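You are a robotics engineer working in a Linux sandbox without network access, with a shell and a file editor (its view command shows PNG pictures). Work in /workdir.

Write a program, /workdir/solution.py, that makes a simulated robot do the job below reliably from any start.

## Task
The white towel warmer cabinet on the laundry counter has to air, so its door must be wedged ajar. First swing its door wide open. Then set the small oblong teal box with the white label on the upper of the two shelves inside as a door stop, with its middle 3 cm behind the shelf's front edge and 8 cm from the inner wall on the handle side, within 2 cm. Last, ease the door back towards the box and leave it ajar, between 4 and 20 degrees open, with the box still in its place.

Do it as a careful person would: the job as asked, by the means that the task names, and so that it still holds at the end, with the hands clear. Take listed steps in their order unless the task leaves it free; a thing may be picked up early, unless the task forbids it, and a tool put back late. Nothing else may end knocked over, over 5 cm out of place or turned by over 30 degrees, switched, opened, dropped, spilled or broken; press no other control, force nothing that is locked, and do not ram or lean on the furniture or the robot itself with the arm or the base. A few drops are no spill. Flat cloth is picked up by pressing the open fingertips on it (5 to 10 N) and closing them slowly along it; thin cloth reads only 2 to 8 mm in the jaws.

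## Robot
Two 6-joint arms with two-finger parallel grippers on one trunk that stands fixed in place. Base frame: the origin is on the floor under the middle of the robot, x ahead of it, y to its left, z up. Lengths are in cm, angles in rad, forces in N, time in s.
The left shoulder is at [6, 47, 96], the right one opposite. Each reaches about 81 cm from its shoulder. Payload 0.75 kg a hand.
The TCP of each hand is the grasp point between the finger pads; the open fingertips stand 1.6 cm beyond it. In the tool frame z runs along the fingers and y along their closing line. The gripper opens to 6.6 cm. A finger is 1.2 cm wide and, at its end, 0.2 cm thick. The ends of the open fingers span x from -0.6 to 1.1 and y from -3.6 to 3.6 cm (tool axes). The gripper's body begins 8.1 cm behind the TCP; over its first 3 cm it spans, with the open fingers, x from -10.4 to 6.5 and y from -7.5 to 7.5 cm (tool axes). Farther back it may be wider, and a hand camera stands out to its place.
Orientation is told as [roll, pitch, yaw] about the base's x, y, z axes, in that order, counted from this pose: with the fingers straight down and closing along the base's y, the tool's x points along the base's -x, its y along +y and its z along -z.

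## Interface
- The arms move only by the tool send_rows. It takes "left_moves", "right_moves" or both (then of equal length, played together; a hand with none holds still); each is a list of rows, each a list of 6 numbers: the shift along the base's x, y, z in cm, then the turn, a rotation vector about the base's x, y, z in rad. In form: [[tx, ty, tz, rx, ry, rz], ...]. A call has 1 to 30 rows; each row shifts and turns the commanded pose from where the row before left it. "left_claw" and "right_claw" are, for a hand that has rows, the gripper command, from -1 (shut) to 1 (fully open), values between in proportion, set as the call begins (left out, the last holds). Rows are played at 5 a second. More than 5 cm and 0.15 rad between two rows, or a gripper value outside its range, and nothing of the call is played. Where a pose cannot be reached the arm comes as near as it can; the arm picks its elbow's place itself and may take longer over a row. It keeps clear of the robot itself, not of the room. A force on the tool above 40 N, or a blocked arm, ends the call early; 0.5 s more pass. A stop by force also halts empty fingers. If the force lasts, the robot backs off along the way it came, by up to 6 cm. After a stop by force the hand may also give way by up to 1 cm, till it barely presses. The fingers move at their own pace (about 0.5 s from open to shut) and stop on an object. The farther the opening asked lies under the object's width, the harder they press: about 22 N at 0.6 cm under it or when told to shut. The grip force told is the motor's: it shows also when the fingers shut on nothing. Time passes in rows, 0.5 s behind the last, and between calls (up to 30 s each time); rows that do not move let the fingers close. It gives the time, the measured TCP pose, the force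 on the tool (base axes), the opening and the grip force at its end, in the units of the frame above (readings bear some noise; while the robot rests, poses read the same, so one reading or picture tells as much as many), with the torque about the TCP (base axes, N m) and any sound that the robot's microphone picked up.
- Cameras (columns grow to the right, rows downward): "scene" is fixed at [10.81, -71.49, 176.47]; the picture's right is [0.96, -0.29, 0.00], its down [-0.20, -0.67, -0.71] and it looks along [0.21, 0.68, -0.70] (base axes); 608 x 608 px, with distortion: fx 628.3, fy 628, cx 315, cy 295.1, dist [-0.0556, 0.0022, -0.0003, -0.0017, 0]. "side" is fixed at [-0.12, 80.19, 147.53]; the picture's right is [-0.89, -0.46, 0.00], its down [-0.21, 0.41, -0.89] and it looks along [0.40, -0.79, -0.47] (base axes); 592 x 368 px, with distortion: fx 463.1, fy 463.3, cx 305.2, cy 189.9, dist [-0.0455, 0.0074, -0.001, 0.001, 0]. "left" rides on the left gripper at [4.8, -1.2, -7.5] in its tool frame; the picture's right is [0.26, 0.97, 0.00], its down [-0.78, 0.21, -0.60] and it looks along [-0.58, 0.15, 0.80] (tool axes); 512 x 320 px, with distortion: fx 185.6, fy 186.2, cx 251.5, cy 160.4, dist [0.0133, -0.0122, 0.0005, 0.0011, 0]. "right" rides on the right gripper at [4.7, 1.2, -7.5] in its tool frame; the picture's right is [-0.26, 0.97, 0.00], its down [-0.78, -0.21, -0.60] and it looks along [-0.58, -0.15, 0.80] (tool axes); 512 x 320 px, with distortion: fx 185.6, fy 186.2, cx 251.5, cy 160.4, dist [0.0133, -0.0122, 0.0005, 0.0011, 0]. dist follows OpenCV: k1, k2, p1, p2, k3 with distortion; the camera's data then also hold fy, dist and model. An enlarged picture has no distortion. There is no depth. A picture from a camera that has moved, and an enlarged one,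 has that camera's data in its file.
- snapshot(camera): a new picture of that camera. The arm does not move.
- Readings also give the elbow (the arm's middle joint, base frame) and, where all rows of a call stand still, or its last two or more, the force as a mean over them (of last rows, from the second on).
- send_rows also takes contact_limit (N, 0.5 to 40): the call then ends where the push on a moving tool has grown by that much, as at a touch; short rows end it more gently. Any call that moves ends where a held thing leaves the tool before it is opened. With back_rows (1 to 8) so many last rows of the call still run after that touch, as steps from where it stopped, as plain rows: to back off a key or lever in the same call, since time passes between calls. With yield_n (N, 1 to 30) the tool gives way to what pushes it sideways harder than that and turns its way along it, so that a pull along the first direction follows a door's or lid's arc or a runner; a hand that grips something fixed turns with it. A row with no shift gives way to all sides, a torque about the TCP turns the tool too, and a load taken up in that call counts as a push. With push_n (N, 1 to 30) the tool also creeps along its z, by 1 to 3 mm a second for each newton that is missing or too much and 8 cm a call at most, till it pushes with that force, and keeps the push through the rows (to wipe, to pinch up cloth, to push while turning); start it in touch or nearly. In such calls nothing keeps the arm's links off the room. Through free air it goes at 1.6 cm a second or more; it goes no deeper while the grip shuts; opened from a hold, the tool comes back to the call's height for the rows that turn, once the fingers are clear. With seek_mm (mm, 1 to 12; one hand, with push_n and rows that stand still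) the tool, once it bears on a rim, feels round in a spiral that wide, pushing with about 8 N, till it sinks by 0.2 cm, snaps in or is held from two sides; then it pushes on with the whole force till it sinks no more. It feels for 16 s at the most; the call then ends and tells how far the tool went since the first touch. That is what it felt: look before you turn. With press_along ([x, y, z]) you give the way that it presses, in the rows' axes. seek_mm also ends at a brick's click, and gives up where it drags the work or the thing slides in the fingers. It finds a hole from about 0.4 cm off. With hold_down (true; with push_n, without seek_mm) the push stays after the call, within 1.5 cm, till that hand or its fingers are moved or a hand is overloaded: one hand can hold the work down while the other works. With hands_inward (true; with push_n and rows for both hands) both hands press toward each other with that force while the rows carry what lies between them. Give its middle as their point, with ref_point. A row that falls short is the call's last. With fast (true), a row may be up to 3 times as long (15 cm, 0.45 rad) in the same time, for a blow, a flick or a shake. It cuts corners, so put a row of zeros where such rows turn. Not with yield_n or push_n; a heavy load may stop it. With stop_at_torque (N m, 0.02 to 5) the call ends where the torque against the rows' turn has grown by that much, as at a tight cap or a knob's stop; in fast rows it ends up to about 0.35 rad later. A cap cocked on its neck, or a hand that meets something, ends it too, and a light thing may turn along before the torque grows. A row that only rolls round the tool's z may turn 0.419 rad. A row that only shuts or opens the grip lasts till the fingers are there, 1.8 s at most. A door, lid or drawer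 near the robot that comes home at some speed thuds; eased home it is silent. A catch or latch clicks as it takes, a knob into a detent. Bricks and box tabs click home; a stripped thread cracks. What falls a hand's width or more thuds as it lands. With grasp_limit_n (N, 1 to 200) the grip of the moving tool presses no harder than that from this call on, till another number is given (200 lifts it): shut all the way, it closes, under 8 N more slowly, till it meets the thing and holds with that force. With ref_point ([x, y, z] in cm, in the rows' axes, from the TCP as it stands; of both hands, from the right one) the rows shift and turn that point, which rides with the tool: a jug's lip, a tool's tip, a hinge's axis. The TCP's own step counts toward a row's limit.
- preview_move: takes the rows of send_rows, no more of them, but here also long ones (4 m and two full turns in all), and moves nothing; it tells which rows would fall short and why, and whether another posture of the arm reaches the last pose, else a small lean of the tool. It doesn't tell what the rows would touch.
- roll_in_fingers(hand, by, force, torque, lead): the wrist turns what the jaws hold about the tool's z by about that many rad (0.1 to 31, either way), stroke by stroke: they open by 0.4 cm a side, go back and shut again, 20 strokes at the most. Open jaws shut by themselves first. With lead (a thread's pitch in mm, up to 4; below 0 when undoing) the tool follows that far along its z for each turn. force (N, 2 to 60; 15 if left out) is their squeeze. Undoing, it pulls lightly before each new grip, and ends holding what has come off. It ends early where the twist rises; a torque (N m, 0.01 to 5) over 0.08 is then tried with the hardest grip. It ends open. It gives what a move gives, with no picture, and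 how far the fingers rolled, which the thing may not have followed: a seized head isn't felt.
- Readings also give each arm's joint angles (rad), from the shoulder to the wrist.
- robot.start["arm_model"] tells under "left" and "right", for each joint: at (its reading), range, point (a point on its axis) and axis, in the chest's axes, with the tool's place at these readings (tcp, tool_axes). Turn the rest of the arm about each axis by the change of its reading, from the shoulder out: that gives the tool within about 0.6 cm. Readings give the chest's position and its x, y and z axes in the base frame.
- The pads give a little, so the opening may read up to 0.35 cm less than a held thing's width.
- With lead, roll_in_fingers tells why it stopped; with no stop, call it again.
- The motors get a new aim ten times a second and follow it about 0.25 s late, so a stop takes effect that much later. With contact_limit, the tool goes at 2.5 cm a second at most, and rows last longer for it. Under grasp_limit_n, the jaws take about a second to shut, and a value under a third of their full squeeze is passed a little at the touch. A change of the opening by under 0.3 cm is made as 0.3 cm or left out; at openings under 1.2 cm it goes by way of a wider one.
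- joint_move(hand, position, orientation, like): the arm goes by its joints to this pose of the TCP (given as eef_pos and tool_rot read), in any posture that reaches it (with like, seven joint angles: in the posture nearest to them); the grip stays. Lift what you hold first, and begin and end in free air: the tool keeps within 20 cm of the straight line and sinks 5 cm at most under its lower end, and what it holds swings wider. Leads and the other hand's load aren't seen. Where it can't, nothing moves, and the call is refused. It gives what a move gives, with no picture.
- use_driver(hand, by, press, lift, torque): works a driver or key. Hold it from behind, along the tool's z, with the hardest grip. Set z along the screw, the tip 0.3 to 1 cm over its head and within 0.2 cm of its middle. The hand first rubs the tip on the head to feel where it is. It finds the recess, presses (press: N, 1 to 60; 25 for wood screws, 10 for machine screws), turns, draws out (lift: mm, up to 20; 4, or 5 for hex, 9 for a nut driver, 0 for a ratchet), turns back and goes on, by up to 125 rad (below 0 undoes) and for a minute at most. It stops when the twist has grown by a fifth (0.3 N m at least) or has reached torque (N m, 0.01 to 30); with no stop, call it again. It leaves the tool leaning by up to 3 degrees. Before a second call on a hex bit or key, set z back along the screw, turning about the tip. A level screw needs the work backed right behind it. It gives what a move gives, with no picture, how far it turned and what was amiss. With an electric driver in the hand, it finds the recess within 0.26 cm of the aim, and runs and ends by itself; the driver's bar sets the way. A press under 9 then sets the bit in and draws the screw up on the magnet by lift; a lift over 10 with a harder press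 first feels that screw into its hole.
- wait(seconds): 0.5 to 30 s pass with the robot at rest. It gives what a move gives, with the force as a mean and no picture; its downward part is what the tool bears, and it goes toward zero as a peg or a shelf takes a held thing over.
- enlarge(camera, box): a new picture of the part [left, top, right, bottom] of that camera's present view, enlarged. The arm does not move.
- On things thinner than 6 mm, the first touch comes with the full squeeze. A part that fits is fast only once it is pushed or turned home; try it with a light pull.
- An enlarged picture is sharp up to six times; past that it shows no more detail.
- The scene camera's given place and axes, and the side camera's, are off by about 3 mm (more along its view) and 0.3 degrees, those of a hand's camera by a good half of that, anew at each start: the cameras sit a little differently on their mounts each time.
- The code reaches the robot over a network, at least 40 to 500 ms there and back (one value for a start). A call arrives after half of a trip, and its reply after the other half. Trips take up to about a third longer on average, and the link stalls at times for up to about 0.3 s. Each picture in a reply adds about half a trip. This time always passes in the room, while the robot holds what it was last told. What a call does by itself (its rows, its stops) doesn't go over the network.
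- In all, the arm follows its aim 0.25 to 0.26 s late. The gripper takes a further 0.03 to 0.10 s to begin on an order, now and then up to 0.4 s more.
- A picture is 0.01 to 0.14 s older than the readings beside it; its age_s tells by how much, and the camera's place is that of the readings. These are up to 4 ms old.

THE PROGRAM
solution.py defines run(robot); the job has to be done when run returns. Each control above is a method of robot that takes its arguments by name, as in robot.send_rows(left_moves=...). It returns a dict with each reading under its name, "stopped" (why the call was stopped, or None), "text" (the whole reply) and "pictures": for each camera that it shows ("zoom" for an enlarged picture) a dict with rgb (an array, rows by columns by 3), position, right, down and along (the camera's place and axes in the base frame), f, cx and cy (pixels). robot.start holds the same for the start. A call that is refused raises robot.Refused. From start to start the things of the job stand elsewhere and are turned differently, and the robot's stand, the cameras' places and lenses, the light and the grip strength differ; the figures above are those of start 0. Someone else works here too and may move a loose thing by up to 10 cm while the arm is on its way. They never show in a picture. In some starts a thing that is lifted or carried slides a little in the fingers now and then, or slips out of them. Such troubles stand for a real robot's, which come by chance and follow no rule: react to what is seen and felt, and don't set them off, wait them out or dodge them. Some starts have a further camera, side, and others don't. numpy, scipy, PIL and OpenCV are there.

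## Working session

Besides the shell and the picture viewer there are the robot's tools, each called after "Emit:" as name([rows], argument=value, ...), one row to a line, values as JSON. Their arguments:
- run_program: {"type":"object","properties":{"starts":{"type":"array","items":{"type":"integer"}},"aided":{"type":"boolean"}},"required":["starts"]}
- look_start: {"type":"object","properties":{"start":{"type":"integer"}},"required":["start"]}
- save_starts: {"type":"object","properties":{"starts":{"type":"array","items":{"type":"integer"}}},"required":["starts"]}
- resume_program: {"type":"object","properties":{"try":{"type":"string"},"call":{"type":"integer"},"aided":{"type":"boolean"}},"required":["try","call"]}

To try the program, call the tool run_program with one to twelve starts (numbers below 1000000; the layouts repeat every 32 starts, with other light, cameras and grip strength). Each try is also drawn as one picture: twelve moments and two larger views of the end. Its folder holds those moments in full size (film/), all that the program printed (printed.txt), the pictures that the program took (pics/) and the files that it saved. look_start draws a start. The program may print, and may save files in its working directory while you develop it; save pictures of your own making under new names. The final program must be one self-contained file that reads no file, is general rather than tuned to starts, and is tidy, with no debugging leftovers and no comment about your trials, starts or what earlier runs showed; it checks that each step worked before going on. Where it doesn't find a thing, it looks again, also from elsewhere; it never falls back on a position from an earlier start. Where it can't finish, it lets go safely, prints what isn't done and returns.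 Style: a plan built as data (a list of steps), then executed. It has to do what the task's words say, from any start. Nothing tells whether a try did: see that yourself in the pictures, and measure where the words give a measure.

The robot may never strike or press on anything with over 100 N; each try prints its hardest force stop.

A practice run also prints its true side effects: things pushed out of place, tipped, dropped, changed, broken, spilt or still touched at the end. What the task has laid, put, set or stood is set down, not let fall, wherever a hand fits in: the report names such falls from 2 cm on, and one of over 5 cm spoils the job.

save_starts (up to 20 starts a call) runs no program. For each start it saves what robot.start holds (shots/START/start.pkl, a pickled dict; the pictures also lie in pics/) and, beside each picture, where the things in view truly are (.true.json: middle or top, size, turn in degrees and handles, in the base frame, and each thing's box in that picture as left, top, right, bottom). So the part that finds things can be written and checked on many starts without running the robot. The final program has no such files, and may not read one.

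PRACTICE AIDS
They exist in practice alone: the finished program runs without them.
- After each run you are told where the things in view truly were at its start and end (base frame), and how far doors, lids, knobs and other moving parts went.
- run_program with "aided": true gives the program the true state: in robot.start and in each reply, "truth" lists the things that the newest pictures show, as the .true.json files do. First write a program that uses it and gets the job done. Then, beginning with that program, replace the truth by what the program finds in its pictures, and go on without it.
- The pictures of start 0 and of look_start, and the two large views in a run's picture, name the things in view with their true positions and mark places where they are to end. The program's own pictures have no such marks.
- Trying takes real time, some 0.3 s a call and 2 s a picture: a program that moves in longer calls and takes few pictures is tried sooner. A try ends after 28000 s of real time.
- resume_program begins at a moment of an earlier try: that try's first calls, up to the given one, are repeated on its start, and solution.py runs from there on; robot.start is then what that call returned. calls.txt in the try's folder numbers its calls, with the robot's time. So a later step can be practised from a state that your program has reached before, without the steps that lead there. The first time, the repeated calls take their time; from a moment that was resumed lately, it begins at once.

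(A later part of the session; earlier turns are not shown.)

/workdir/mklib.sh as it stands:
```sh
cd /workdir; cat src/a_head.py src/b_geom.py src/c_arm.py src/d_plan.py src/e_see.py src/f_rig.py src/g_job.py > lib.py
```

```bash
cd /workdir && cat src/c_arm.py src/x_dev.py src/x_slide.py src/x_drop.py
```

```text
# ---------------------------------------------------------------- the arms' model

UPPER_ARM = np.array([6.0, 0.0, 30.0])
FOREARM, HAND_LENGTH, JAW_OPEN = 30.0, 20.0, 6.6
JOINT_LOW = np.array([-2.9, -1.65, 0.42, -2.85, 0.2, -2.85])
JOINT_HIGH = np.array([2.9, 1.15, 2.95, 2.85, 2.1, 2.85])
ROBOT_BLOCKS = (((-25.0, -66.0, 0.0), (22.0, 66.0, 84.0)), ((-24.0, -9.0, 0.0), (0.0, 9.0, 200.0)))

# Balls (x, y, z, radius) that cover the upper arm, the forearm and the hand.
UPPER_BALLS = [(0, y, 3, 3.2) for y in (-2.7, 2.7)] + [(0, 0, z, 3) for z in range(8, 27, 3)] + [
    (x, y, 30, 3) for x in (0.5, 6) for y in (-3, 3)]
FORE_BALLS = [(0, y, 3, 3) for y in (-2.5, 2.5)] + [(0, 0, z, 3) for z in (8, 11, 14, 18)] + [
    (0, y, z, 3) for z in (22, 26, 30) for y in (-2, 2)]
PALM_BALLS = [(-1, 0, -16, 4), (-1, 0, -12, 4), (-6, 0, -12, 2.2), (-8.6, -1, -11.3, 2.5),
              (-8.6, 1, -11.3, 2.5), (4.8, -1, -8, 1.9), (4.8, 1, -8, 1.9)] + [
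    (-0.3, y, -9.5, 2.6) for y in (-5.6, -2.8, 0, 2.8, 5.6)]
FINGER_BALLS = [(-0.9, 1.9, -5.8, 1.9), (0.9, 1.9, -5.8, 1.9), (0, 1.4, -3.3, 1.5),
                (0.1, 1.0, -1.6, 1.1), (0.2, 0.6, -0.2, 0.8), (0.25, 0.15, 1.15, 0.5)]
HAND_FROM = len(UPPER_BALLS) + len(FORE_BALLS)
FINGERS_FROM = HAND_FROM + len(PALM_BALLS)
LOAD_FROM = FINGERS_FROM + 2 * len(FINGER_BALLS)


class Arm:
    """Kinematics of one arm. Both arms' joints count in the right arm's senses."""

    def __init__(self, hand, start):
        model = start["arm_model"][hand]
        self.hand = hand
        self.mount = self.shoulder = np.add(model["point"][1], start["chest position"])
        sense = np.sign(model["axis"][0][2])
        self.senses = np.array([sense, 1, 1, sense, 1, sense])
        self.offsets, self.sightings, self.load = np.zeros(6), [], []

    def joints(self, reading):
        return np.delete(reading[self.hand + "_joint angles"], 2) * self.senses + self.offsets

    def calibrate(self, q, tool, weight):
        """Learns how the joints lie off their readings, from where the tool was seen to be at q."""
        elsewhere = [(r, t, 0.95 * w) for r, t, w in self.sightings if np.linalg.norm(change(t, tool)[:3]) > 2.5]
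        self.sightings = elsewhere + [(q - self.offsets, tool, weight)]
        reads, tools, weights = map(np.array, zip(*self.sightings))
        likely = np.r_[np.array([1.5, 1, 1.2, 4, 2.5, 2.5]) * DEG, 0.5, 0.5, 0.5]

        def misfit(x):
            model = shifted(self.links(reads + x[:6])[2], self.mount + x[6:] - self.shoulder)
            return np.r_[(change(model, tools) * np.outer(weights, [4, 4, 4, 130, 130, 130])).ravel(), x / likely]

        x = least_squares(misfit, np.zeros(9), x_scale=likely, loss="soft_l1").x
        self.offsets, self.shoulder = x[:6], self.mount + x[6:]

    def links(self, q):
        """Poses of the upper arm, the forearm and the tool."""
        q = np.moveaxis(np.asarray(q), -1, 0)
        upper = pose(self.shoulder, rot(2, q[0]) @ rot(1, q[1]))
        fore = upper @ pose(UPPER_ARM, rot(1, q[2]))
        wrist = fore @ pose((0, 0, FOREARM), rot(2, q[3]) @ rot(1, q[4]) @ rot(2, q[5]))
        return upper, fore, wrist @ pose((0, 0, HAND_LENGTH))

    def solve(self, tool):
        """Joint angles for tool poses, and their room to the limits (below 0: out of reach)."""
        w = tool[..., :3, 3] - HAND_LENGTH * tool[..., :3, 2] - self.shoulder
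        out, span = np.hypot(w[..., 0], w[..., 1]), np.linalg.norm(w, axis=-1)
        length, lean = np.linalg.norm(UPPER_ARM), np.arctan2(UPPER_ARM[0], UPPER_ARM[2])
        bend = np.arccos(np.clip((span ** 2 - length ** 2 - FOREARM ** 2) / (2 * length * FOREARM), -1, 1))
        waist = np.arctan2(w[..., 1], w[..., 0])
        lift = np.arctan2(out, w[..., 2]) - lean - np.arctan2(
            FOREARM * np.sin(bend), length + FOREARM * np.cos(bend))
        m = np.swapaxes(rot(2, waist) @ rot(1, lift + bend + lean), -1, -2) @ tool[..., :3, :3]
        q = np.stack([waist, lift, bend + lean, np.arctan2(m[..., 1, 2], m[..., 0, 2]),
                      np.arccos(np.clip(m[..., 2, 2], -1, 1)), np.arctan2(m[..., 2, 1], -m[..., 2, 0])], -1)
        return q, self.room(q)

    def room(self, q):
        wrist = apply(self.links(q)[1], [(0, 0, FOREARM)]).reshape(np.shape(q)[:-1] + (3,)) - self.shoulder
        out = wrist[..., 0] * np.cos(q[..., 0]) + wrist[..., 1] * np.sin(q[..., 0])
        return np.minimum(np.minimum(q - JOINT_LOW, JOINT_HIGH - q).min(-1), (out - 4) / 20)

    def balls(self, q, opening):
        """Middles and radii of the balls that cover the arm, for an array of postures."""
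        fingers = [(x, s * (y + opening / 2), z, r) for s in (-1, 1) for x, y, z, r in FINGER_BALLS]
        parts = [np.array(p, float) for p in (UPPER_BALLS, FORE_BALLS, PALM_BALLS + fingers + self.load)]
        middles = [apply(f, p[:, :3]) for f, p in zip(self.links(np.atleast_2d(q)), parts)]
        return np.concatenate(middles, 1), np.concatenate([p[:, 3] for p in parts])

    def blocks(self, q):
        """The arm as an obstacle to the other one."""
        return list(zip(self.links(q), (((-3, -6, 0), (9, 6, 33)), ((-3, -5, 0), (3, 5, 33)),
                                        ((-11, -8, -20), (6.5, 8, 1.6)))))

    def gaps(self, q, opening, blocks, own=True):
        """Each ball's distance from the blocks and, with own, the hand's from its own arm."""
        middles, radii = self.balls(q, opening)
        gap = np.min([box_distance(middles, *block) for block in blocks], 0)
        if own:
            for block in ((self.links(np.atleast_2d(q))[0], ((-2, -3, 0), (2, 3, 30))),
                          (pose(self.shoulder), ((-7, -7, -15), (7, 7, 4)))):
                gap[:, HAND_FROM:] = np.minimum(gap[:, HAND_FROM:], box_distance(middles[:, HAND_FROM:], *block))
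        return gap - radii


def joint_span(a, b):
    """How far two postures are apart; the wrist's joints count for less."""
    return np.linalg.norm((b - a) * (1.0, 1.0, 0.8, 0.35, 0.45, 0.25), axis=-1)


def find_route(start, goal, slack, rng):
    """Joint postures from start to goal along which slack(postures) stays at 0 or more."""
    def walk(a, b):
        return np.linspace(a, b, int(joint_span(a, b) / 0.025) + 2)

    def free(a, b):
        return slack(walk(a, b)).min() >= 0

    def grow(tree, target, reach):
        nodes, parents = tree
        near = int(np.argmin(joint_span(np.array(nodes), target)))
        share = min(1.0, reach / max(joint_span(nodes[near], target), 1e-9))
        steps = walk(nodes[near], nodes[near] + share * (target - nodes[near]))
        blocked = np.flatnonzero(slack(steps) < 0)
        last = blocked[0] - 1 if len(blocked) else len(steps) - 1
        if last > 0:
            nodes.append(steps[last])
            parents.append(near)
        return last > 0, share == 1.0 and not len(blocked)

    def branch(tree):
        nodes, parents = tree
        index, chain = len(nodes) - 1, []
        while index >= 0:
            chain.append(nodes[index])
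            index = parents[index]
        return chain

    if free(start, goal):
        return np.array([start, goal])
    trees = ([start], [-1]), ([goal], [-1])
    for turn in range(2500):
        own, other = trees[turn % 2], trees[1 - turn % 2]
        target = rng.uniform(JOINT_LOW, JOINT_HIGH)
        if turn % 8 < 6:
            centre = start + rng.uniform() * (goal - start)
            target = np.clip(centre + rng.normal(0, 0.6, 6), JOINT_LOW, JOINT_HIGH)
        if grow(own, target, 0.5)[0] and grow(other, own[0][-1], np.inf)[1]:
            break
    else:
        return None
    route = np.array(branch(trees[0])[::-1] + branch(trees[1])[1:])
    for _ in range(150):
        along = np.r_[0, np.cumsum(joint_span(route[:-1], route[1:]))]
        cut = np.sort(rng.uniform(-0.1, 1.1, 2).clip(0, 1)) * along[-1]
        a, b = np.array([np.interp(cut, along, joint) for joint in route.T]).T
        if ((along > cut[0]) & (along < cut[1])).any() and free(a, b):
            route = np.vstack([route[along < cut[0]], a, b, route[along > cut[1]]])
    return route




import pickle,time
np.set_printoptions(suppress=True,linewidth=220)
import builtins
_dbg=open('debug.txt','w') if __name__!='solution' else None
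def print(*a):
    builtins.print(*a,file=_dbg,flush=True)
    if str(a[0]).startswith(('did','NOT','broke')): builtins.print(*a)
def yaw_of(f): return np.arctan2(f[1,0],f[0,0])
class Spy:
    def __init__(s,r): s.r=r; s.start=r.start; s.Refused=r.Refused; s.truth={t['name']:t for t in r.start.get('truth',[])};s.n=0;s.log=[];s.last=r.start
    def __getattr__(s,n):
        def f(**k):
            o=getattr(s.r,n)(**k);s.n+=1
            for t in o.get('truth',[]): s.truth[t['name']]=t
            if 'time_s' in o: s.last=o
            if n=='send_rows':
                h='left' if 'left_moves' in k else 'right'
                ex=[l for l in o['text'].split('\n') if not l.startswith(('left','right','chest','time','stops so far'))]
                print('   #%d t%.0f'%(s.n,o['time_s']),h[0],len(k[h+'_moves']),np.round(o[h+'_eef_pos'],1),'F',np.round(o[h+'_wrist_force']).astype(int),'w',o[h+'_grip_width'],o[h+'_gripper_force'],np.round(np.delete(o[h+'_joint angles'],2),1),ex or '')
            if n=='snapshot':
                s.log.append(dict(n=s.n,id=id(o['pictures'][k['camera']]),cam=k['camera'],reading={a:b for a,b in s.last.items() if a not in('pictures','text','truth')},pic=dict(o['pictures'][k['camera']],rgb=cv2.imencode('.png',o['pictures'][k['camera']]['rgb'])[1]),truth=dict(s.truth),fits=[]))
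            return o
        return f
def _wrap(name,after):
    f=globals()[name]
    def g(*a,**k):
        r=f(*a,**k);after(r,*a,**k);return r
    globals()[name]=g
_run=run
def run(robot):
    spy=Spy(robot);J=[];depth=[0]
    if NO_SIDE: spy.start=dict(spy.start,pictures={k:v for k,v in spy.start['pictures'].items() if k!='side'})
    if 'hook' in globals(): hook(spy,J)
    init=Job.__init__
    def init2(s,r): init(s,r);J.append(s)
    Job.__init__=init2
    def entry(v): return next(e for e in spy.log[::-1] if e['id']==id(v.picture))
    def tbox():
        b=spy.truth.get('slide box');return b and (b['centre'],b['yaw'],b['tilt'])
    def a_tool(r,view,tool,cab,angle,*a):
        c=change(tool,r[0]);print('  look #%d'%spy.n,c[:3].round(2),(c[3:]/DEG).round(1),'merit %.0f'%r[1])
        spy.log[-1]['fits'].append(('cab',r[0]@inv(tool)@view.frame,cab,angle,r[1]))
    def a_box(r,views,*a,**k):
        if len(a)>4: return
        mk=shown_box_marks(views[0],r[0],a[2]);tr=views[0].traced(r[0],mk[(mk[:,6]==EDGE)&(mk[:,7]==1)])
        print('  box #%d'%spy.n,r[0][:3,3].round(2),'yaw %.1f pitch %.1f'%(yaw_of(r[0])/DEG,-np.arcsin(r[0][2,0])/DEG),'merit %.0f traced %.2f'%(r[1],tr),tbox())
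        entry(views[0])['fits'].append(('box',views[0].frame,r[0],0,r[1]))
    def a_grasp(r,view,*a):
        gp=r[0];b=J[0].rig.tool(J[0].hand)@inv(gp)
        print('  held #%d'%spy.n,gp[:3,3].round(2),'dip %.1f'%(np.arctan2(-gp[2,2],gp[0,2])/DEG),'->',b[:3,3].round(2),'yaw %.1f pitch %.1f'%(yaw_of(b)/DEG,-np.arcsin(b[2,0])/DEG),'merit %.0f'%r[1],tbox())
        spy.log[-1]['fits'].append(('box',view.frame,inv(gp),0,r[1]))
    _wrap('fit_grasp',a_grasp)
    def a_sbox(r,views,*a):
        print('  search box #%d'%spy.n,r[0] is not None and (r[0][:3,3].round(2),round(yaw_of(r[0])/DEG),round(np.arcsin(r[0][2,0])/DEG)),'merit %.0f'%r[1],tbox())
        if r[0] is not None:
            for v in views: entry(v)['fits'].append(('box',v.frame,r[0],0,r[1]))
    def a_door(r,views,cab,ex):
        print('  door #%d %.1f lead %.0f expected %.1f true'%(spy.n,r[0]/DEG,r[1],ex/DEG),spy.truth.get('towel warmer door',{}).get('now'))
        for v in views: entry(v)['fits'].append(('cab',v.frame,cab,r[0],r[1]))
    _wrap('fit_tool',a_tool);_wrap('fit_box',a_box);_wrap('search_box',a_sbox);_wrap('fit_door',a_door)
    _wrap('search_cabinet',lambda r,*a:print('  cabinet',r[0][:2].round(2),round(r[0][3]/DEG,2),'merit %.0f lead %.0f'%r[1:],spy.truth.get('towel warmer door',{}).get('pivot')))
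    _wrap('plan_push',lambda r,*a:print('  plan push %.1f'%r[0],r[1],r[2][:3],(r[2][3:]/DEG).round(),'%.0f'%(r[3]/DEG)))
    _wrap('plan_pick',lambda r,*a:print('  plan pick %.1f'%r[0],r[1],r[3][:3,3],'dip %.0f'%(np.arctan2(-r[3][2,2],r[3][0,2])/DEG)))
    try: _run(spy)
    finally:
        pickle.dump(spy.log,open('log.pkl','wb'))
        print('END',{h:((a.offsets/DEG).round(1),(a.shoulder-a.mount).round(1)) for h,a in J[0].arms.items()},'cpu %.0f'%time.process_time())
def hook(spy,J):
    import os
    rnd=np.random.default_rng(int.from_bytes(os.urandom(4),'big'))
    state=dict(left=3)
    place0=Job.place_box
    def place(s):
        rig,h=s.rig,s.hand;box=s.box
        if state['left']>0 and box[2,3]<90:
            state['left']-=1;kind=rnd.choice(['slide','slide','swing'])
            if kind=='slide':
                rig.follow(h,[box@s.grasp],1.0);rig.grip(h,JAW_OPEN)
                cur=pose((s.grasp[0,3],0,rnd.uniform(1.2,3.3)),s.grasp[:3,:3])
                rig.follow(h,[box@cur],1.0);rig.settle(h,box@cur);rig.grip(h,0.0)
                rig.follow(h,[shifted(box@cur,(0,0,4))],1.0)
            else:
                rig.follow(h,[shifted(box@s.grasp,(0,0,rnd.uniform(4,8)))],1.0)
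                rig.send(h,np.zeros((8,6)),grasp_limit_n=2.5);rig.send(h,np.zeros((6,6)),grasp_limit_n=200)
            rig.view(h)
            print('HOOK',kind,rig.tool(h)[:3,3].round(1),spy.truth.get('slide box')['centre'],spy.truth.get('slide box')['tilt'],rig.opening(h))
        return place0(s)
    PLAN[6]=PLAN[6]._replace(act=place)
def hook(spy,J):
    import os
    rnd=np.random.default_rng(int.from_bytes(os.urandom(4),'big'))
    state=dict(left=3,at=None,on=False)
    sd=Job.set_down;fo=Rig.follow
    def set_down(s,boxes):
        state['on']=state['left']>0 and boxes[0][2,3]>100
        state['at']=rnd.uniform(*DROP_RANGE)
        try: return sd(s,boxes)
        finally: state['on']=False
    def follow(s,hand,tools,step):
        j=J[0]
        if state['on'] and j.hand==hand:
            at=state['at'];part=None
            if len(tools)>5 and at<1: part=tools[:max(int(at*len(tools)),1)]
            elif len(tools)==1 and at>=1 and apart(s.tool(hand),tools[0])>8: part=[line(s.tool(hand),tools[0],21)[int((at-1)*20)]]
            if part is not None:
                fo(s,hand,part,step);state['on']=False;state['left']-=1
                print('DROP at %.2f'%at,apply(inv(j.cabinet),(s.tool(hand)@inv(j.grasp))[:3,3]).round(1))
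                s.grip(hand,JAW_OPEN);s.grip(hand,0.0);return False
        return fo(s,hand,tools,step)
    Job.set_down=set_down;Rig.follow=follow
DROP_RANGE=(0.3,2.0)
```

```bash
cd /workdir && sh mklib.sh && cp lib.py solution.py && awk 'length>120' solution.py | wc -l && grep -n "truth\|debug\|open(\|pickle" solution.py; python -m pyflakes solution.py 2>&1 | head; cp -r src src_bak3
```

```text
0
1214:    def check_open(self):
1376:    def keep_open(self):
python3.13: No module named pyflakes
```

Emit:
run_program(starts=[3008,3009,3010,3016])

```text
start 3008: the program ran to its end; ended at 179 s after 83 calls; force stops 0; side effects: none; picture: runs/028_start3008/film.png
truly, at the start (base frame, cm): towel warmer door middle [61.3, 23.9, 100.9], turned to 0.0 degrees (shut 0.0, open 110.0); slide box middle [44.0, -0.8, 83.7], turned -90.0 degrees
truly, at the end (base frame, cm): towel warmer door middle [57.0, 24.1, 100.9], turned to 11.9 degrees (shut 0.0, open 110.0); slide box middle [67.0, 13.9, 103.5], turned -89.0 degrees; top towel warmer shelf top [75.8, 24.0, 100.8], turned -90.0 degrees; wrapped soap middle [60.0, -22.0, 82.4], turned -180.0 degrees; towel warmer switch middle [61.4, 9.0, 84.4], turned to -7.0 degrees (shut -7.0, open 7.0); dish cloth middle [77.1, 23.8, 115.1], its own corners [[67.7, 33.7, 115.1], [67.1, 14.9, 115.1], [86.0, 14.3, 115.2], [86.5, 33.0, 115.2]], 100% lying open; towel warmer plug middle [93.8, -4.0, 101.0], turned -90.0 degrees
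truly, parts that move: towel warmer door turns from 0 (shut) to 110 (open) degrees: 0 at the start, 0 to 97 on the way, 11.9 at the end; towel warmer switch turns from -7 (shut) to 7 (open) degrees: -7 at the start, -7 to -7 on the way, -7 at the end; cleaning top drawer slides from 0 (shut) to 360 (open) mm: 0 at the start, 0 to 0 on the way, 0 at the end
done: find the cabinet
done: pull the door open by its handle
done: swing the door wide open
done: look into the open cabinet
done: find the box
done: pick up the box
done: set the box on the upper shelf
done: have the door wide open
done: check the box's place
done: ease the door back until it is ajar
done: check the door and the box through the gap
done: clear the hands

start 3009: the program ran to its end; ended at 223 s after 125 calls; force stops 0; side effects: none; picture: runs/028_start3009/film.png
truly, at the start (base frame, cm): towel warmer door middle [66.3, -6.1, 100.9], turned to 0.0 degrees (shut 0.0, open 110.0); slide box middle [48.3, -30.3, 83.7], turned -90.0 degrees
truly, at the end (base frame, cm): towel warmer door middle [62.4, -6.0, 100.9], turned to 10.8 degrees (shut 0.0, open 110.0); slide box middle [72.1, -16.3, 103.5], turned -84.0 degrees; wrapped soap middle [66.7, -52.0, 82.4], turned 180.0 degrees; towel warmer switch middle [66.3, -21.0, 84.4], turned to -7.0 degrees (shut -7.0, open 7.0)
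truly, parts that move: towel warmer door turns from 0 (shut) to 110 (open) degrees: 0 at the start, 0 to 96.9 on the way, 10.8 at the end; towel warmer switch turns from -7 (shut) to 7 (open) degrees: -7 at the start, -7 to -7 on the way, -7 at the end; cleaning top drawer slides from 0 (shut) to 360 (open) mm: 0 at the start, 0 to 0 on the way, 0 at the end
done: find the cabinet
done: pull the door open by its handle
done: swing the door wide open
done: look into the open cabinet
done: find the box
done: pick up the box
did not work: set the box on the upper shelf
done: find the box
did not work: pick up the box
done: find the box
done: pick up the box
done: set the box on the upper shelf
done: have the door wide open
done: check the box's place
done: ease the door back until it is ajar
done: check the door and the box through the gap
done: clear the hands

start 3010: the program ran to its end; ended at 198 s after 96 calls; force stops 0; side effects: none; picture: runs/028_start3010/film.png
truly, at the start (base frame, cm): towel warmer door middle [61.3, -1.1, 100.9], turned to 0.0 degrees (shut 0.0, open 110.0); slide box middle [44.2, -27.8, 83.7], turned -90.0 degrees
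truly, at the end (base frame, cm): towel warmer door middle [57.2, -1.0, 100.9], turned to 11.2 degrees (shut 0.0, open 110.0); slide box middle [66.7, -11.3, 103.5], turned -90.0 degrees; wrapped soap middle [60.0, -46.3, 82.4], turned -180.0 degrees; towel warmer switch middle [61.4, -16.0, 84.4], turned to -7.0 degrees (shut -7.0, open 7.0)
truly, parts that move: towel warmer door turns from 0 (shut) to 110 (open) degrees: 0 at the start, 0 to 95.5 on the way, 11.2 at the end; towel warmer switch turns from -7 (shut) to 7 (open) degrees: -7 at the start, -7 to -7 on the way, -7 at the end; cleaning top drawer slides from 0 (shut) to 360 (open) mm: 0 at the start, 0 to 0 on the way, 0 at the end
done: find the cabinet
done: pull the door open by its handle
done: swing the door wide open
done: look into the open cabinet
done: find the box
done: pick up the box
done: set the box on the upper shelf
done: have the door wide open
done: check the box's place
done: ease the door back until it is ajar
done: check the door and the box through the gap
done: clear the hands

start 3016: the program ran to its end; ended at 172 s after 87 calls; force stops 0; side effects: none; picture: runs/028_start3016/film.png
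truly, at the start (base frame, cm): towel warmer door middle [66.3, 23.9, 100.9], turned to 0.0 degrees (shut 0.0, open 110.0); slide box middle [49.1, -2.7, 83.7], turned -90.0 degrees
truly, at the end (base frame, cm): towel warmer door middle [62.1, 24.0, 100.9], turned to 11.6 degrees (shut 0.0, open 110.0); slide box middle [71.7, 13.9, 103.5], turned -99.0 degrees; top towel warmer shelf top [80.8, 24.0, 100.8], turned -90.0 degrees; dish cloth middle [82.1, 23.8, 115.1], its own corners [[72.7, 33.7, 115.1], [72.1, 14.9, 115.1], [91.0, 14.3, 115.2], [91.5, 33.0, 115.2]], 100% lying open
truly, parts that move: towel warmer door turns from 0 (shut) to 110 (open) degrees: 0 at the start, 0 to 96.9 on the way, 11.6 at the end; towel warmer switch turns from -7 (shut) to 7 (open) degrees: -7 at the start, -7 to -7 on the way, -7 at the end; cleaning top drawer slides from 0 (shut) to 360 (open) mm: 0 at the start, 0 to 0 on the way, 0 at the end
done: find the cabinet
done: pull the door open by its handle
done: swing the door wide open
done: look into the open cabinet
done: find the box
done: pick up the box
done: set the box on the upper shelf
done: have the door wide open
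done: check the box's place
done: ease the door back until it is ajar
done: check the door and the box through the gap
done: clear the hands
```

View /workdir/runs/028_start3009/film.png

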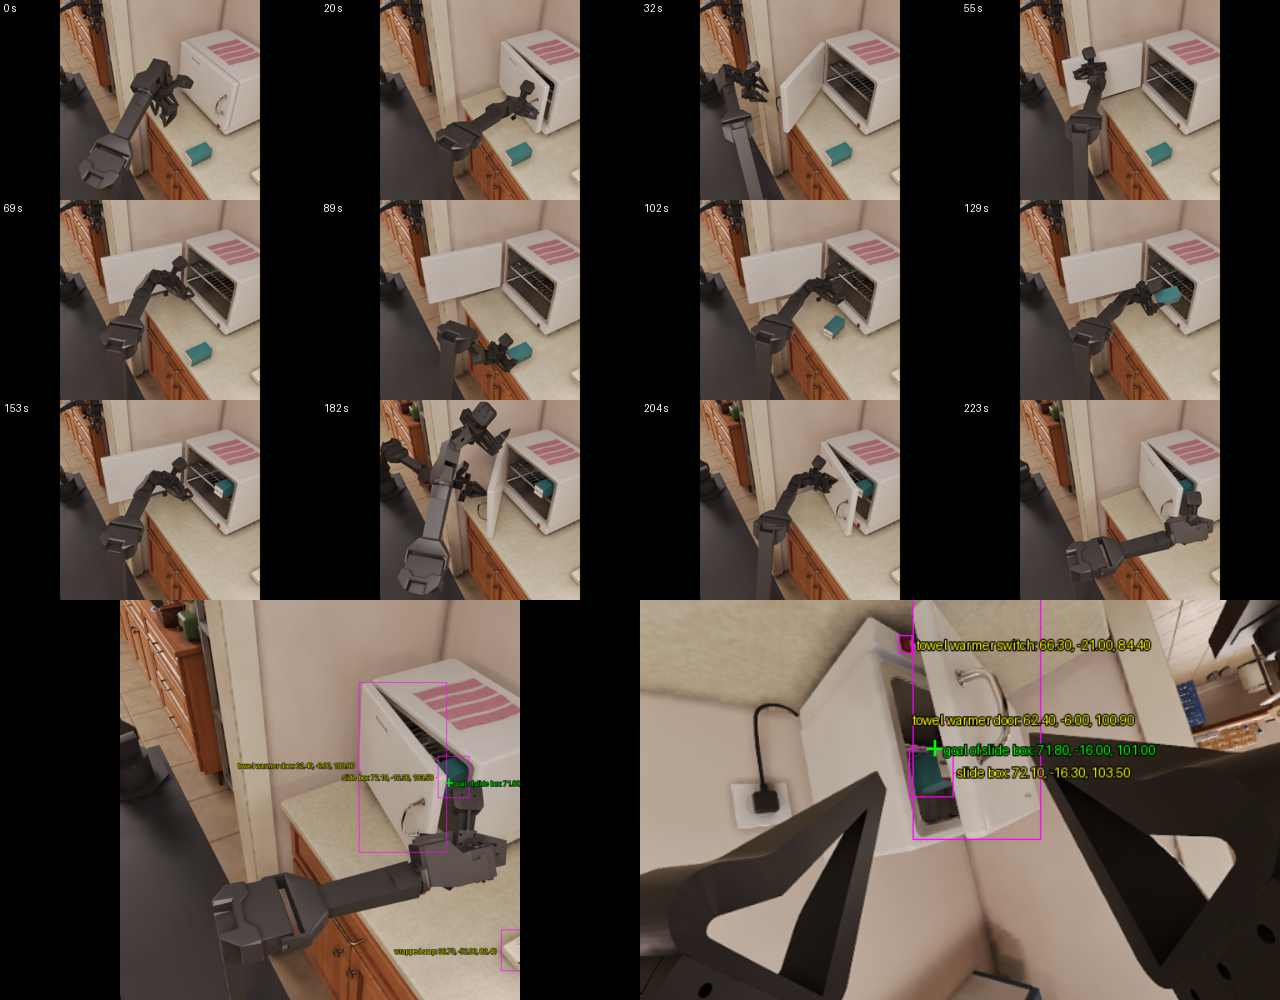

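```bash
cd /workdir && ls runs/028_start3009 runs/028_start3009/pics | tr '\n' ' '; echo; cut -c1-200 runs/028_start3009/calls.txt | sed -n 45,95p
```

```text
runs/028_start3009: calls.txt film film.png pics printed.txt solution.py  runs/028_start3009/pics: 000_left.json 000_left.png 000_right.json 000_right.png 000_scene.json 000_scene.png 000_side.json 000_side.png 001_scene.json 001_scene.png 002_side.json 002_side.png 005_right.json 005_right.png 007_right.json 007_right.png 009_right.json 009_right.png 022_scene.json 022_scene.png 023_side.json 023_side.png 033_scene.json 033_scene.png 034_side.json 034_side.png 037_scene.json 037_scene.png 038_side.json 038_side.png 043_right.json 043_right.png 044_scene.json 044_scene.png 045_side.json 045_side.png 046_scene.json 046_scene.png 047_side.json 047_side.png 050_right.json 050_right.png 052_right.json 052_right.png 055_right.json 055_right.png 060_right.json 060_right.png 062_right.json 062_right.png 066_scene.json 066_scene.png 067_side.json 067_side.png 071_right.json 071_right.png 073_scene.json 073_scene.png 074_side.json 074_side.png 076_right.json 076_right.png 079_right.json 079_right.png 081_right.json 081_right.png 086_right.json 086_right.png 088_right.json 088_right.png 094_right.json 094_right.png 097_right.json 097_right.png 100_right.json 100_right.png 109_right.json 109_right.png 110_scene.json 110_scene.png 111_side.json 111_side.png 122_scene.json 122_scene.png 123_side.json 123_side.png 125_scene.json 125_scene.png 126_side.json 126_side.png 133_scene.json 133_scene.png 134_side.json 134_side.png 137_scene.json 137_scene.png 138_side.json 138_side.png 143_right.json 143_right.png 144_scene.json 144_scene.png 145_side.json 145_side.png 147_scene.json 147_scene.png 148_side.json 148_side.png 
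45 85.4 s send_rows
46 87.0 s send_rows
47 89.0 s send_rows
48 89.1 s snapshot
49 90.8 s send_rows
50 90.8 s snapshot
51 95.3 s send_rows
52 96.3 s send_rows
53 96.3 s snapshot
54 96.5 s snapshot
55 102.3 s send_rows
56 104.3 s send_rows
57 104.4 s snapshot
58 106.2 s send_rows
59 106.3 s snapshot
60 106.4 s snapshot
61 111.2 s send_rows
62 111.3 s snapshot
63 114.1 s send_rows
64 114.2 s snapshot
65 116.6 s send_rows
66 116.7 s snapshot
67 119.2 s send_rows
68 120.8 s send_rows
69 122.8 s send_rows
70 122.9 s snapshot
71 124.7 s send_rows
72 124.8 s snapshot
73 128.6 s send_rows
74 131.3 s send_rows
75 132.5 s send_rows
76 133.2 s send_rows
77 133.3 s snapshot
78 137.6 s send_rows
79 137.7 s snapshot
80 139.3 s send_rows
81 140.3 s send_rows
82 140.4 s snapshot
83 142.1 s send_rows
84 143.1 s send_rows
85 144.0 s send_rows
86 144.8 s send_rows
87 146.8 s send_rows
88 149.5 s send_rows
89 151.3 s send_rows
90 151.4 s snapshot
91 152.6 s snapshot
92 152.7 s snapshot
93 160.9 s send_rows
94 163.1 s send_rows
95 166.9 s send_rows
```

```bash
cd /workdir && python -c "
import cv2,numpy as np
fs=['050_right','052_right','055_right','062_right','076_right','109_right']
ims=[cv2.resize(cv2.imread('runs/028_start3009/pics/%s.png'%f),None,fx=1.5,fy=1.5,interpolation=cv2.INTER_CUBIC) for f in fs]
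cv2.imwrite('v/a.png',np.vstack([np.hstack(ims[i:i+2]) for i in (0,2,4)]))
"
```

```text
(no output)
```

View /workdir/v/a.png

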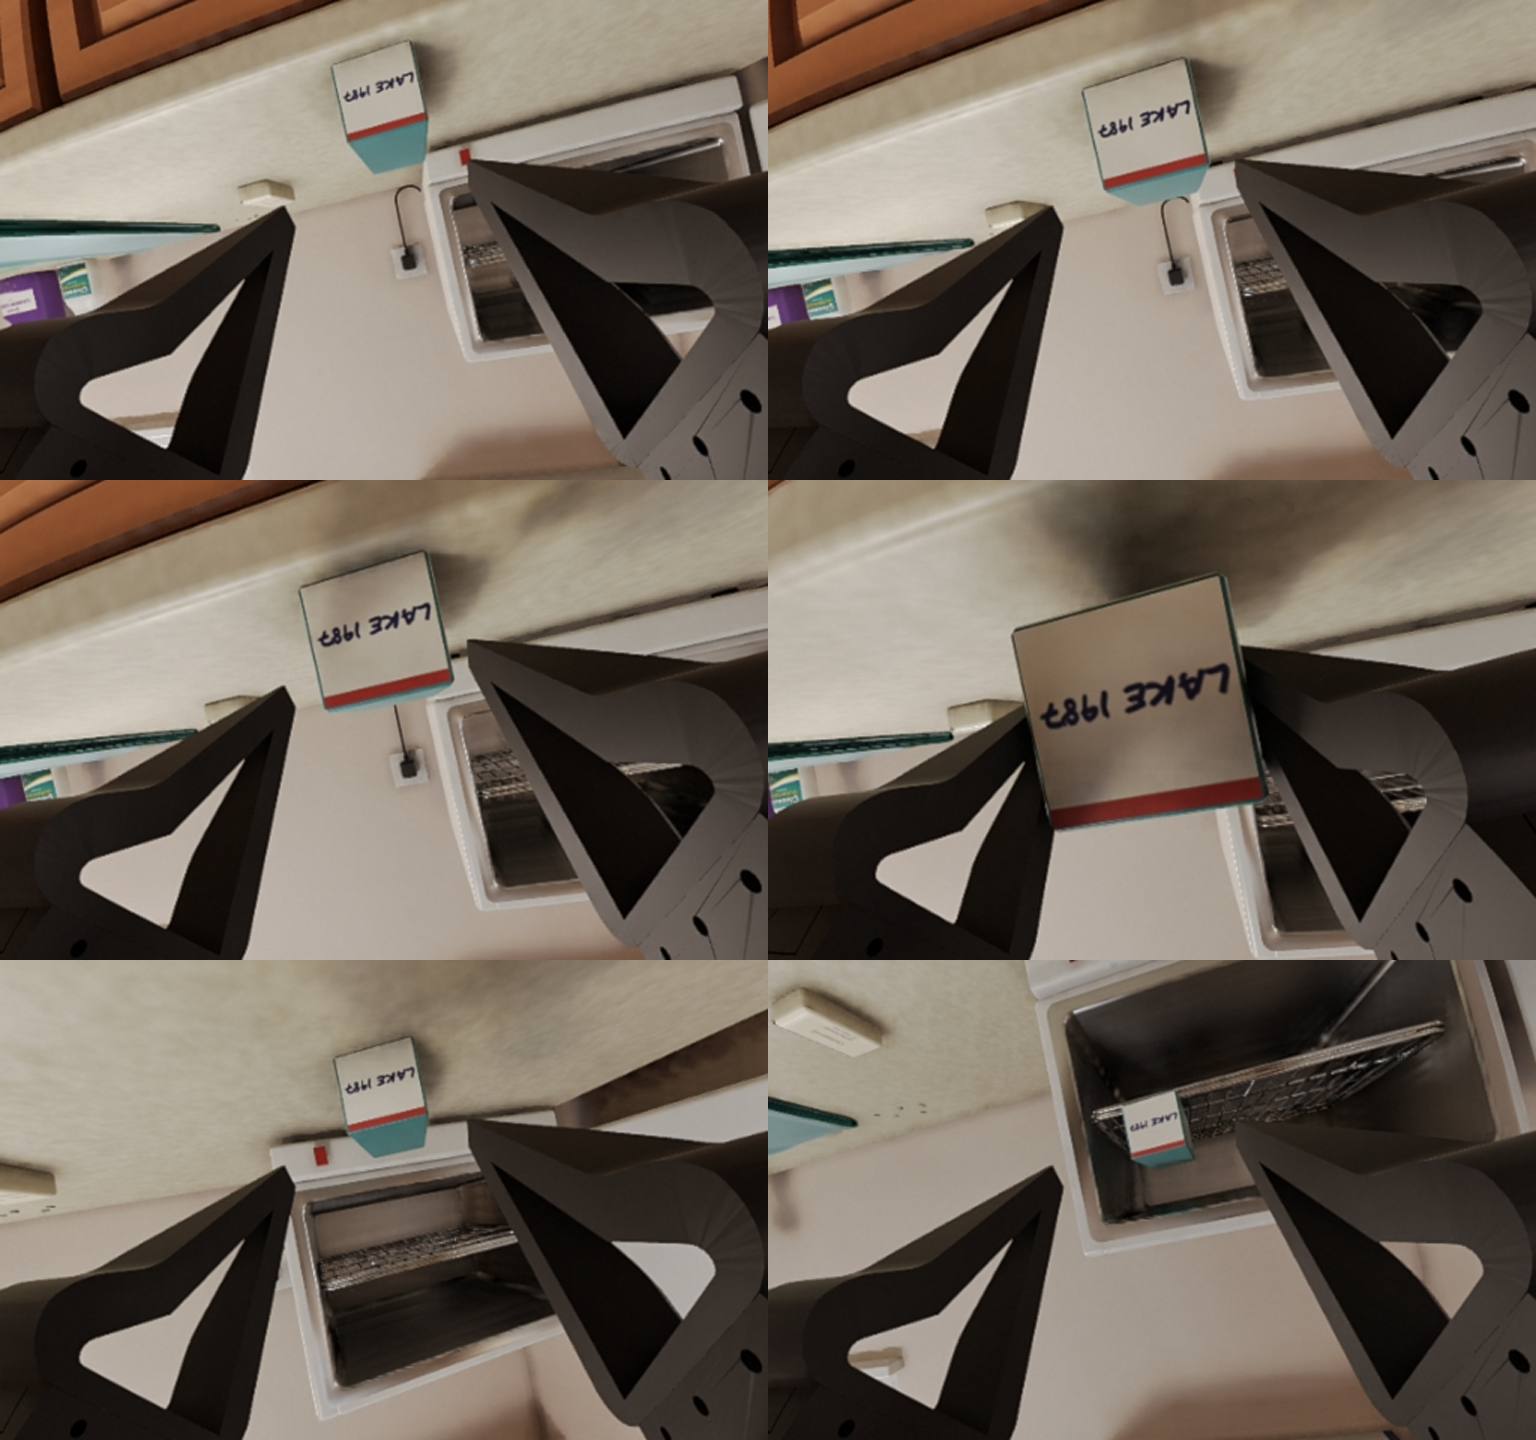

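```bash
cd /workdir && for d in runs/*/; do if [ -f $d/debug.txt ] && grep -q "left the\|slipped\|leaves the\|no longer\|lost" $d/debug.txt; then echo "== $d"; grep -n "left the\|slipped\|leaves the\|no longer\|lost" $d/debug.txt | sed -e 's/  */ /g' | cut -c1-260; fi; done
```

```text
== runs/016_start26/
53: #46 t95 r 13 [ 45.6 -20.6 94.6] F [-2 -3 -1] w 0.0 24.8 [ 0.9 0.2 2. -1.4 0.8 2. ] ['stopped in row 6 (right hand): the held thing left the tool; the commanded pose is now the measured one']
== runs/017_start5/
53: #46 t97 l 15 [47.7 6.1 99.5] F [-2 6 -1] w 0.0 20.8 [ 1. 0.5 1.4 -1.2 1. 1.6] ['stopped in row 10 (left hand): the held thing left the tool; the commanded pose is now the measured one']
== runs/018_start13/
55: #48 t99 r 15 [ 42.9 -19.2 94. ] F [0 0 1] w 0.0 23.1 [ 0.9 0.2 2.1 -1.4 0.6 1.9] ['stopped in row 7 (right hand): the held thing left the tool; the commanded pose is now the measured one']
== runs/025_start2038/
55: #49 t91 l 14 [ 50.2 9.1 100.9] F [ 3 -3 0] w 0.0 20.1 [ 1. 0.4 1.4 -1.1 0.9 1.6] ['stopped in row 11 (left hand): the held thing left the tool; the commanded pose is now the measured one']
113: #94 t166 l 14 [44.1 5. 93. ] F [ 1 -1 0] w 0.0 19.3 [ 1.1 0.6 1.5 -1.3 1. 1.9] ['stopped in row 5 (left hand): the held thing left the tool; the commanded pose is now the measured one']
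== runs/026_start2018/
116: #105 t190 r 15 [ 43. -33.4 95.7] F [-3 -4 -1] w 0.0 25.2 [ 0.6 -0.1 2.4 -1.3 0.4 1.7] ['stopped in row 5 (right hand): the held thing left the tool; the commanded pose is now the measured one']
== runs/026_start2027/
61: #55 t108 r 4 [ 42. -27.4 89.3] F [ 0 -2 -1] w 0.0 23.5 [ 0.8 0.1 2.3 -1.7 0.7 2.3] ['stopped in row 4 (right hand): the held thing left the tool; the commanded pose is now the measured one']
== runs/026_start2038/
85: #79 t132 l 13 [45.2 -2.4 95.9] F [-13 23 -3] w 0.0 20.2 [ 1.1 0.8 0.8 -0.7 1.2 1.3] ['stopped in row 5 (left hand): the held thing left the tool; the commanded pose is now the measured one']
== runs/026_start2044/
70: #64 t127 r 5 [ 43.4 -26.6 90.6] F [1 2 0] w 0.0 17.4 [ 0.8 0.1 2.3 -1.8 0.6 2.3] ['stopped in row 5 (right hand): the held thing left the tool; the commanded pose is now the measured one']
== runs/027_start2018/
141: #121 t194 r 5 [ 42.9 -24.9 90.3] F [1 1 2] w 0.0 23.9 [ 0.8 0.1 2.3 -1.7 0.6 2.3] ['stopped in row 5 (right hand): the held thing left the tool; the commanded pose is now the measured one']
```

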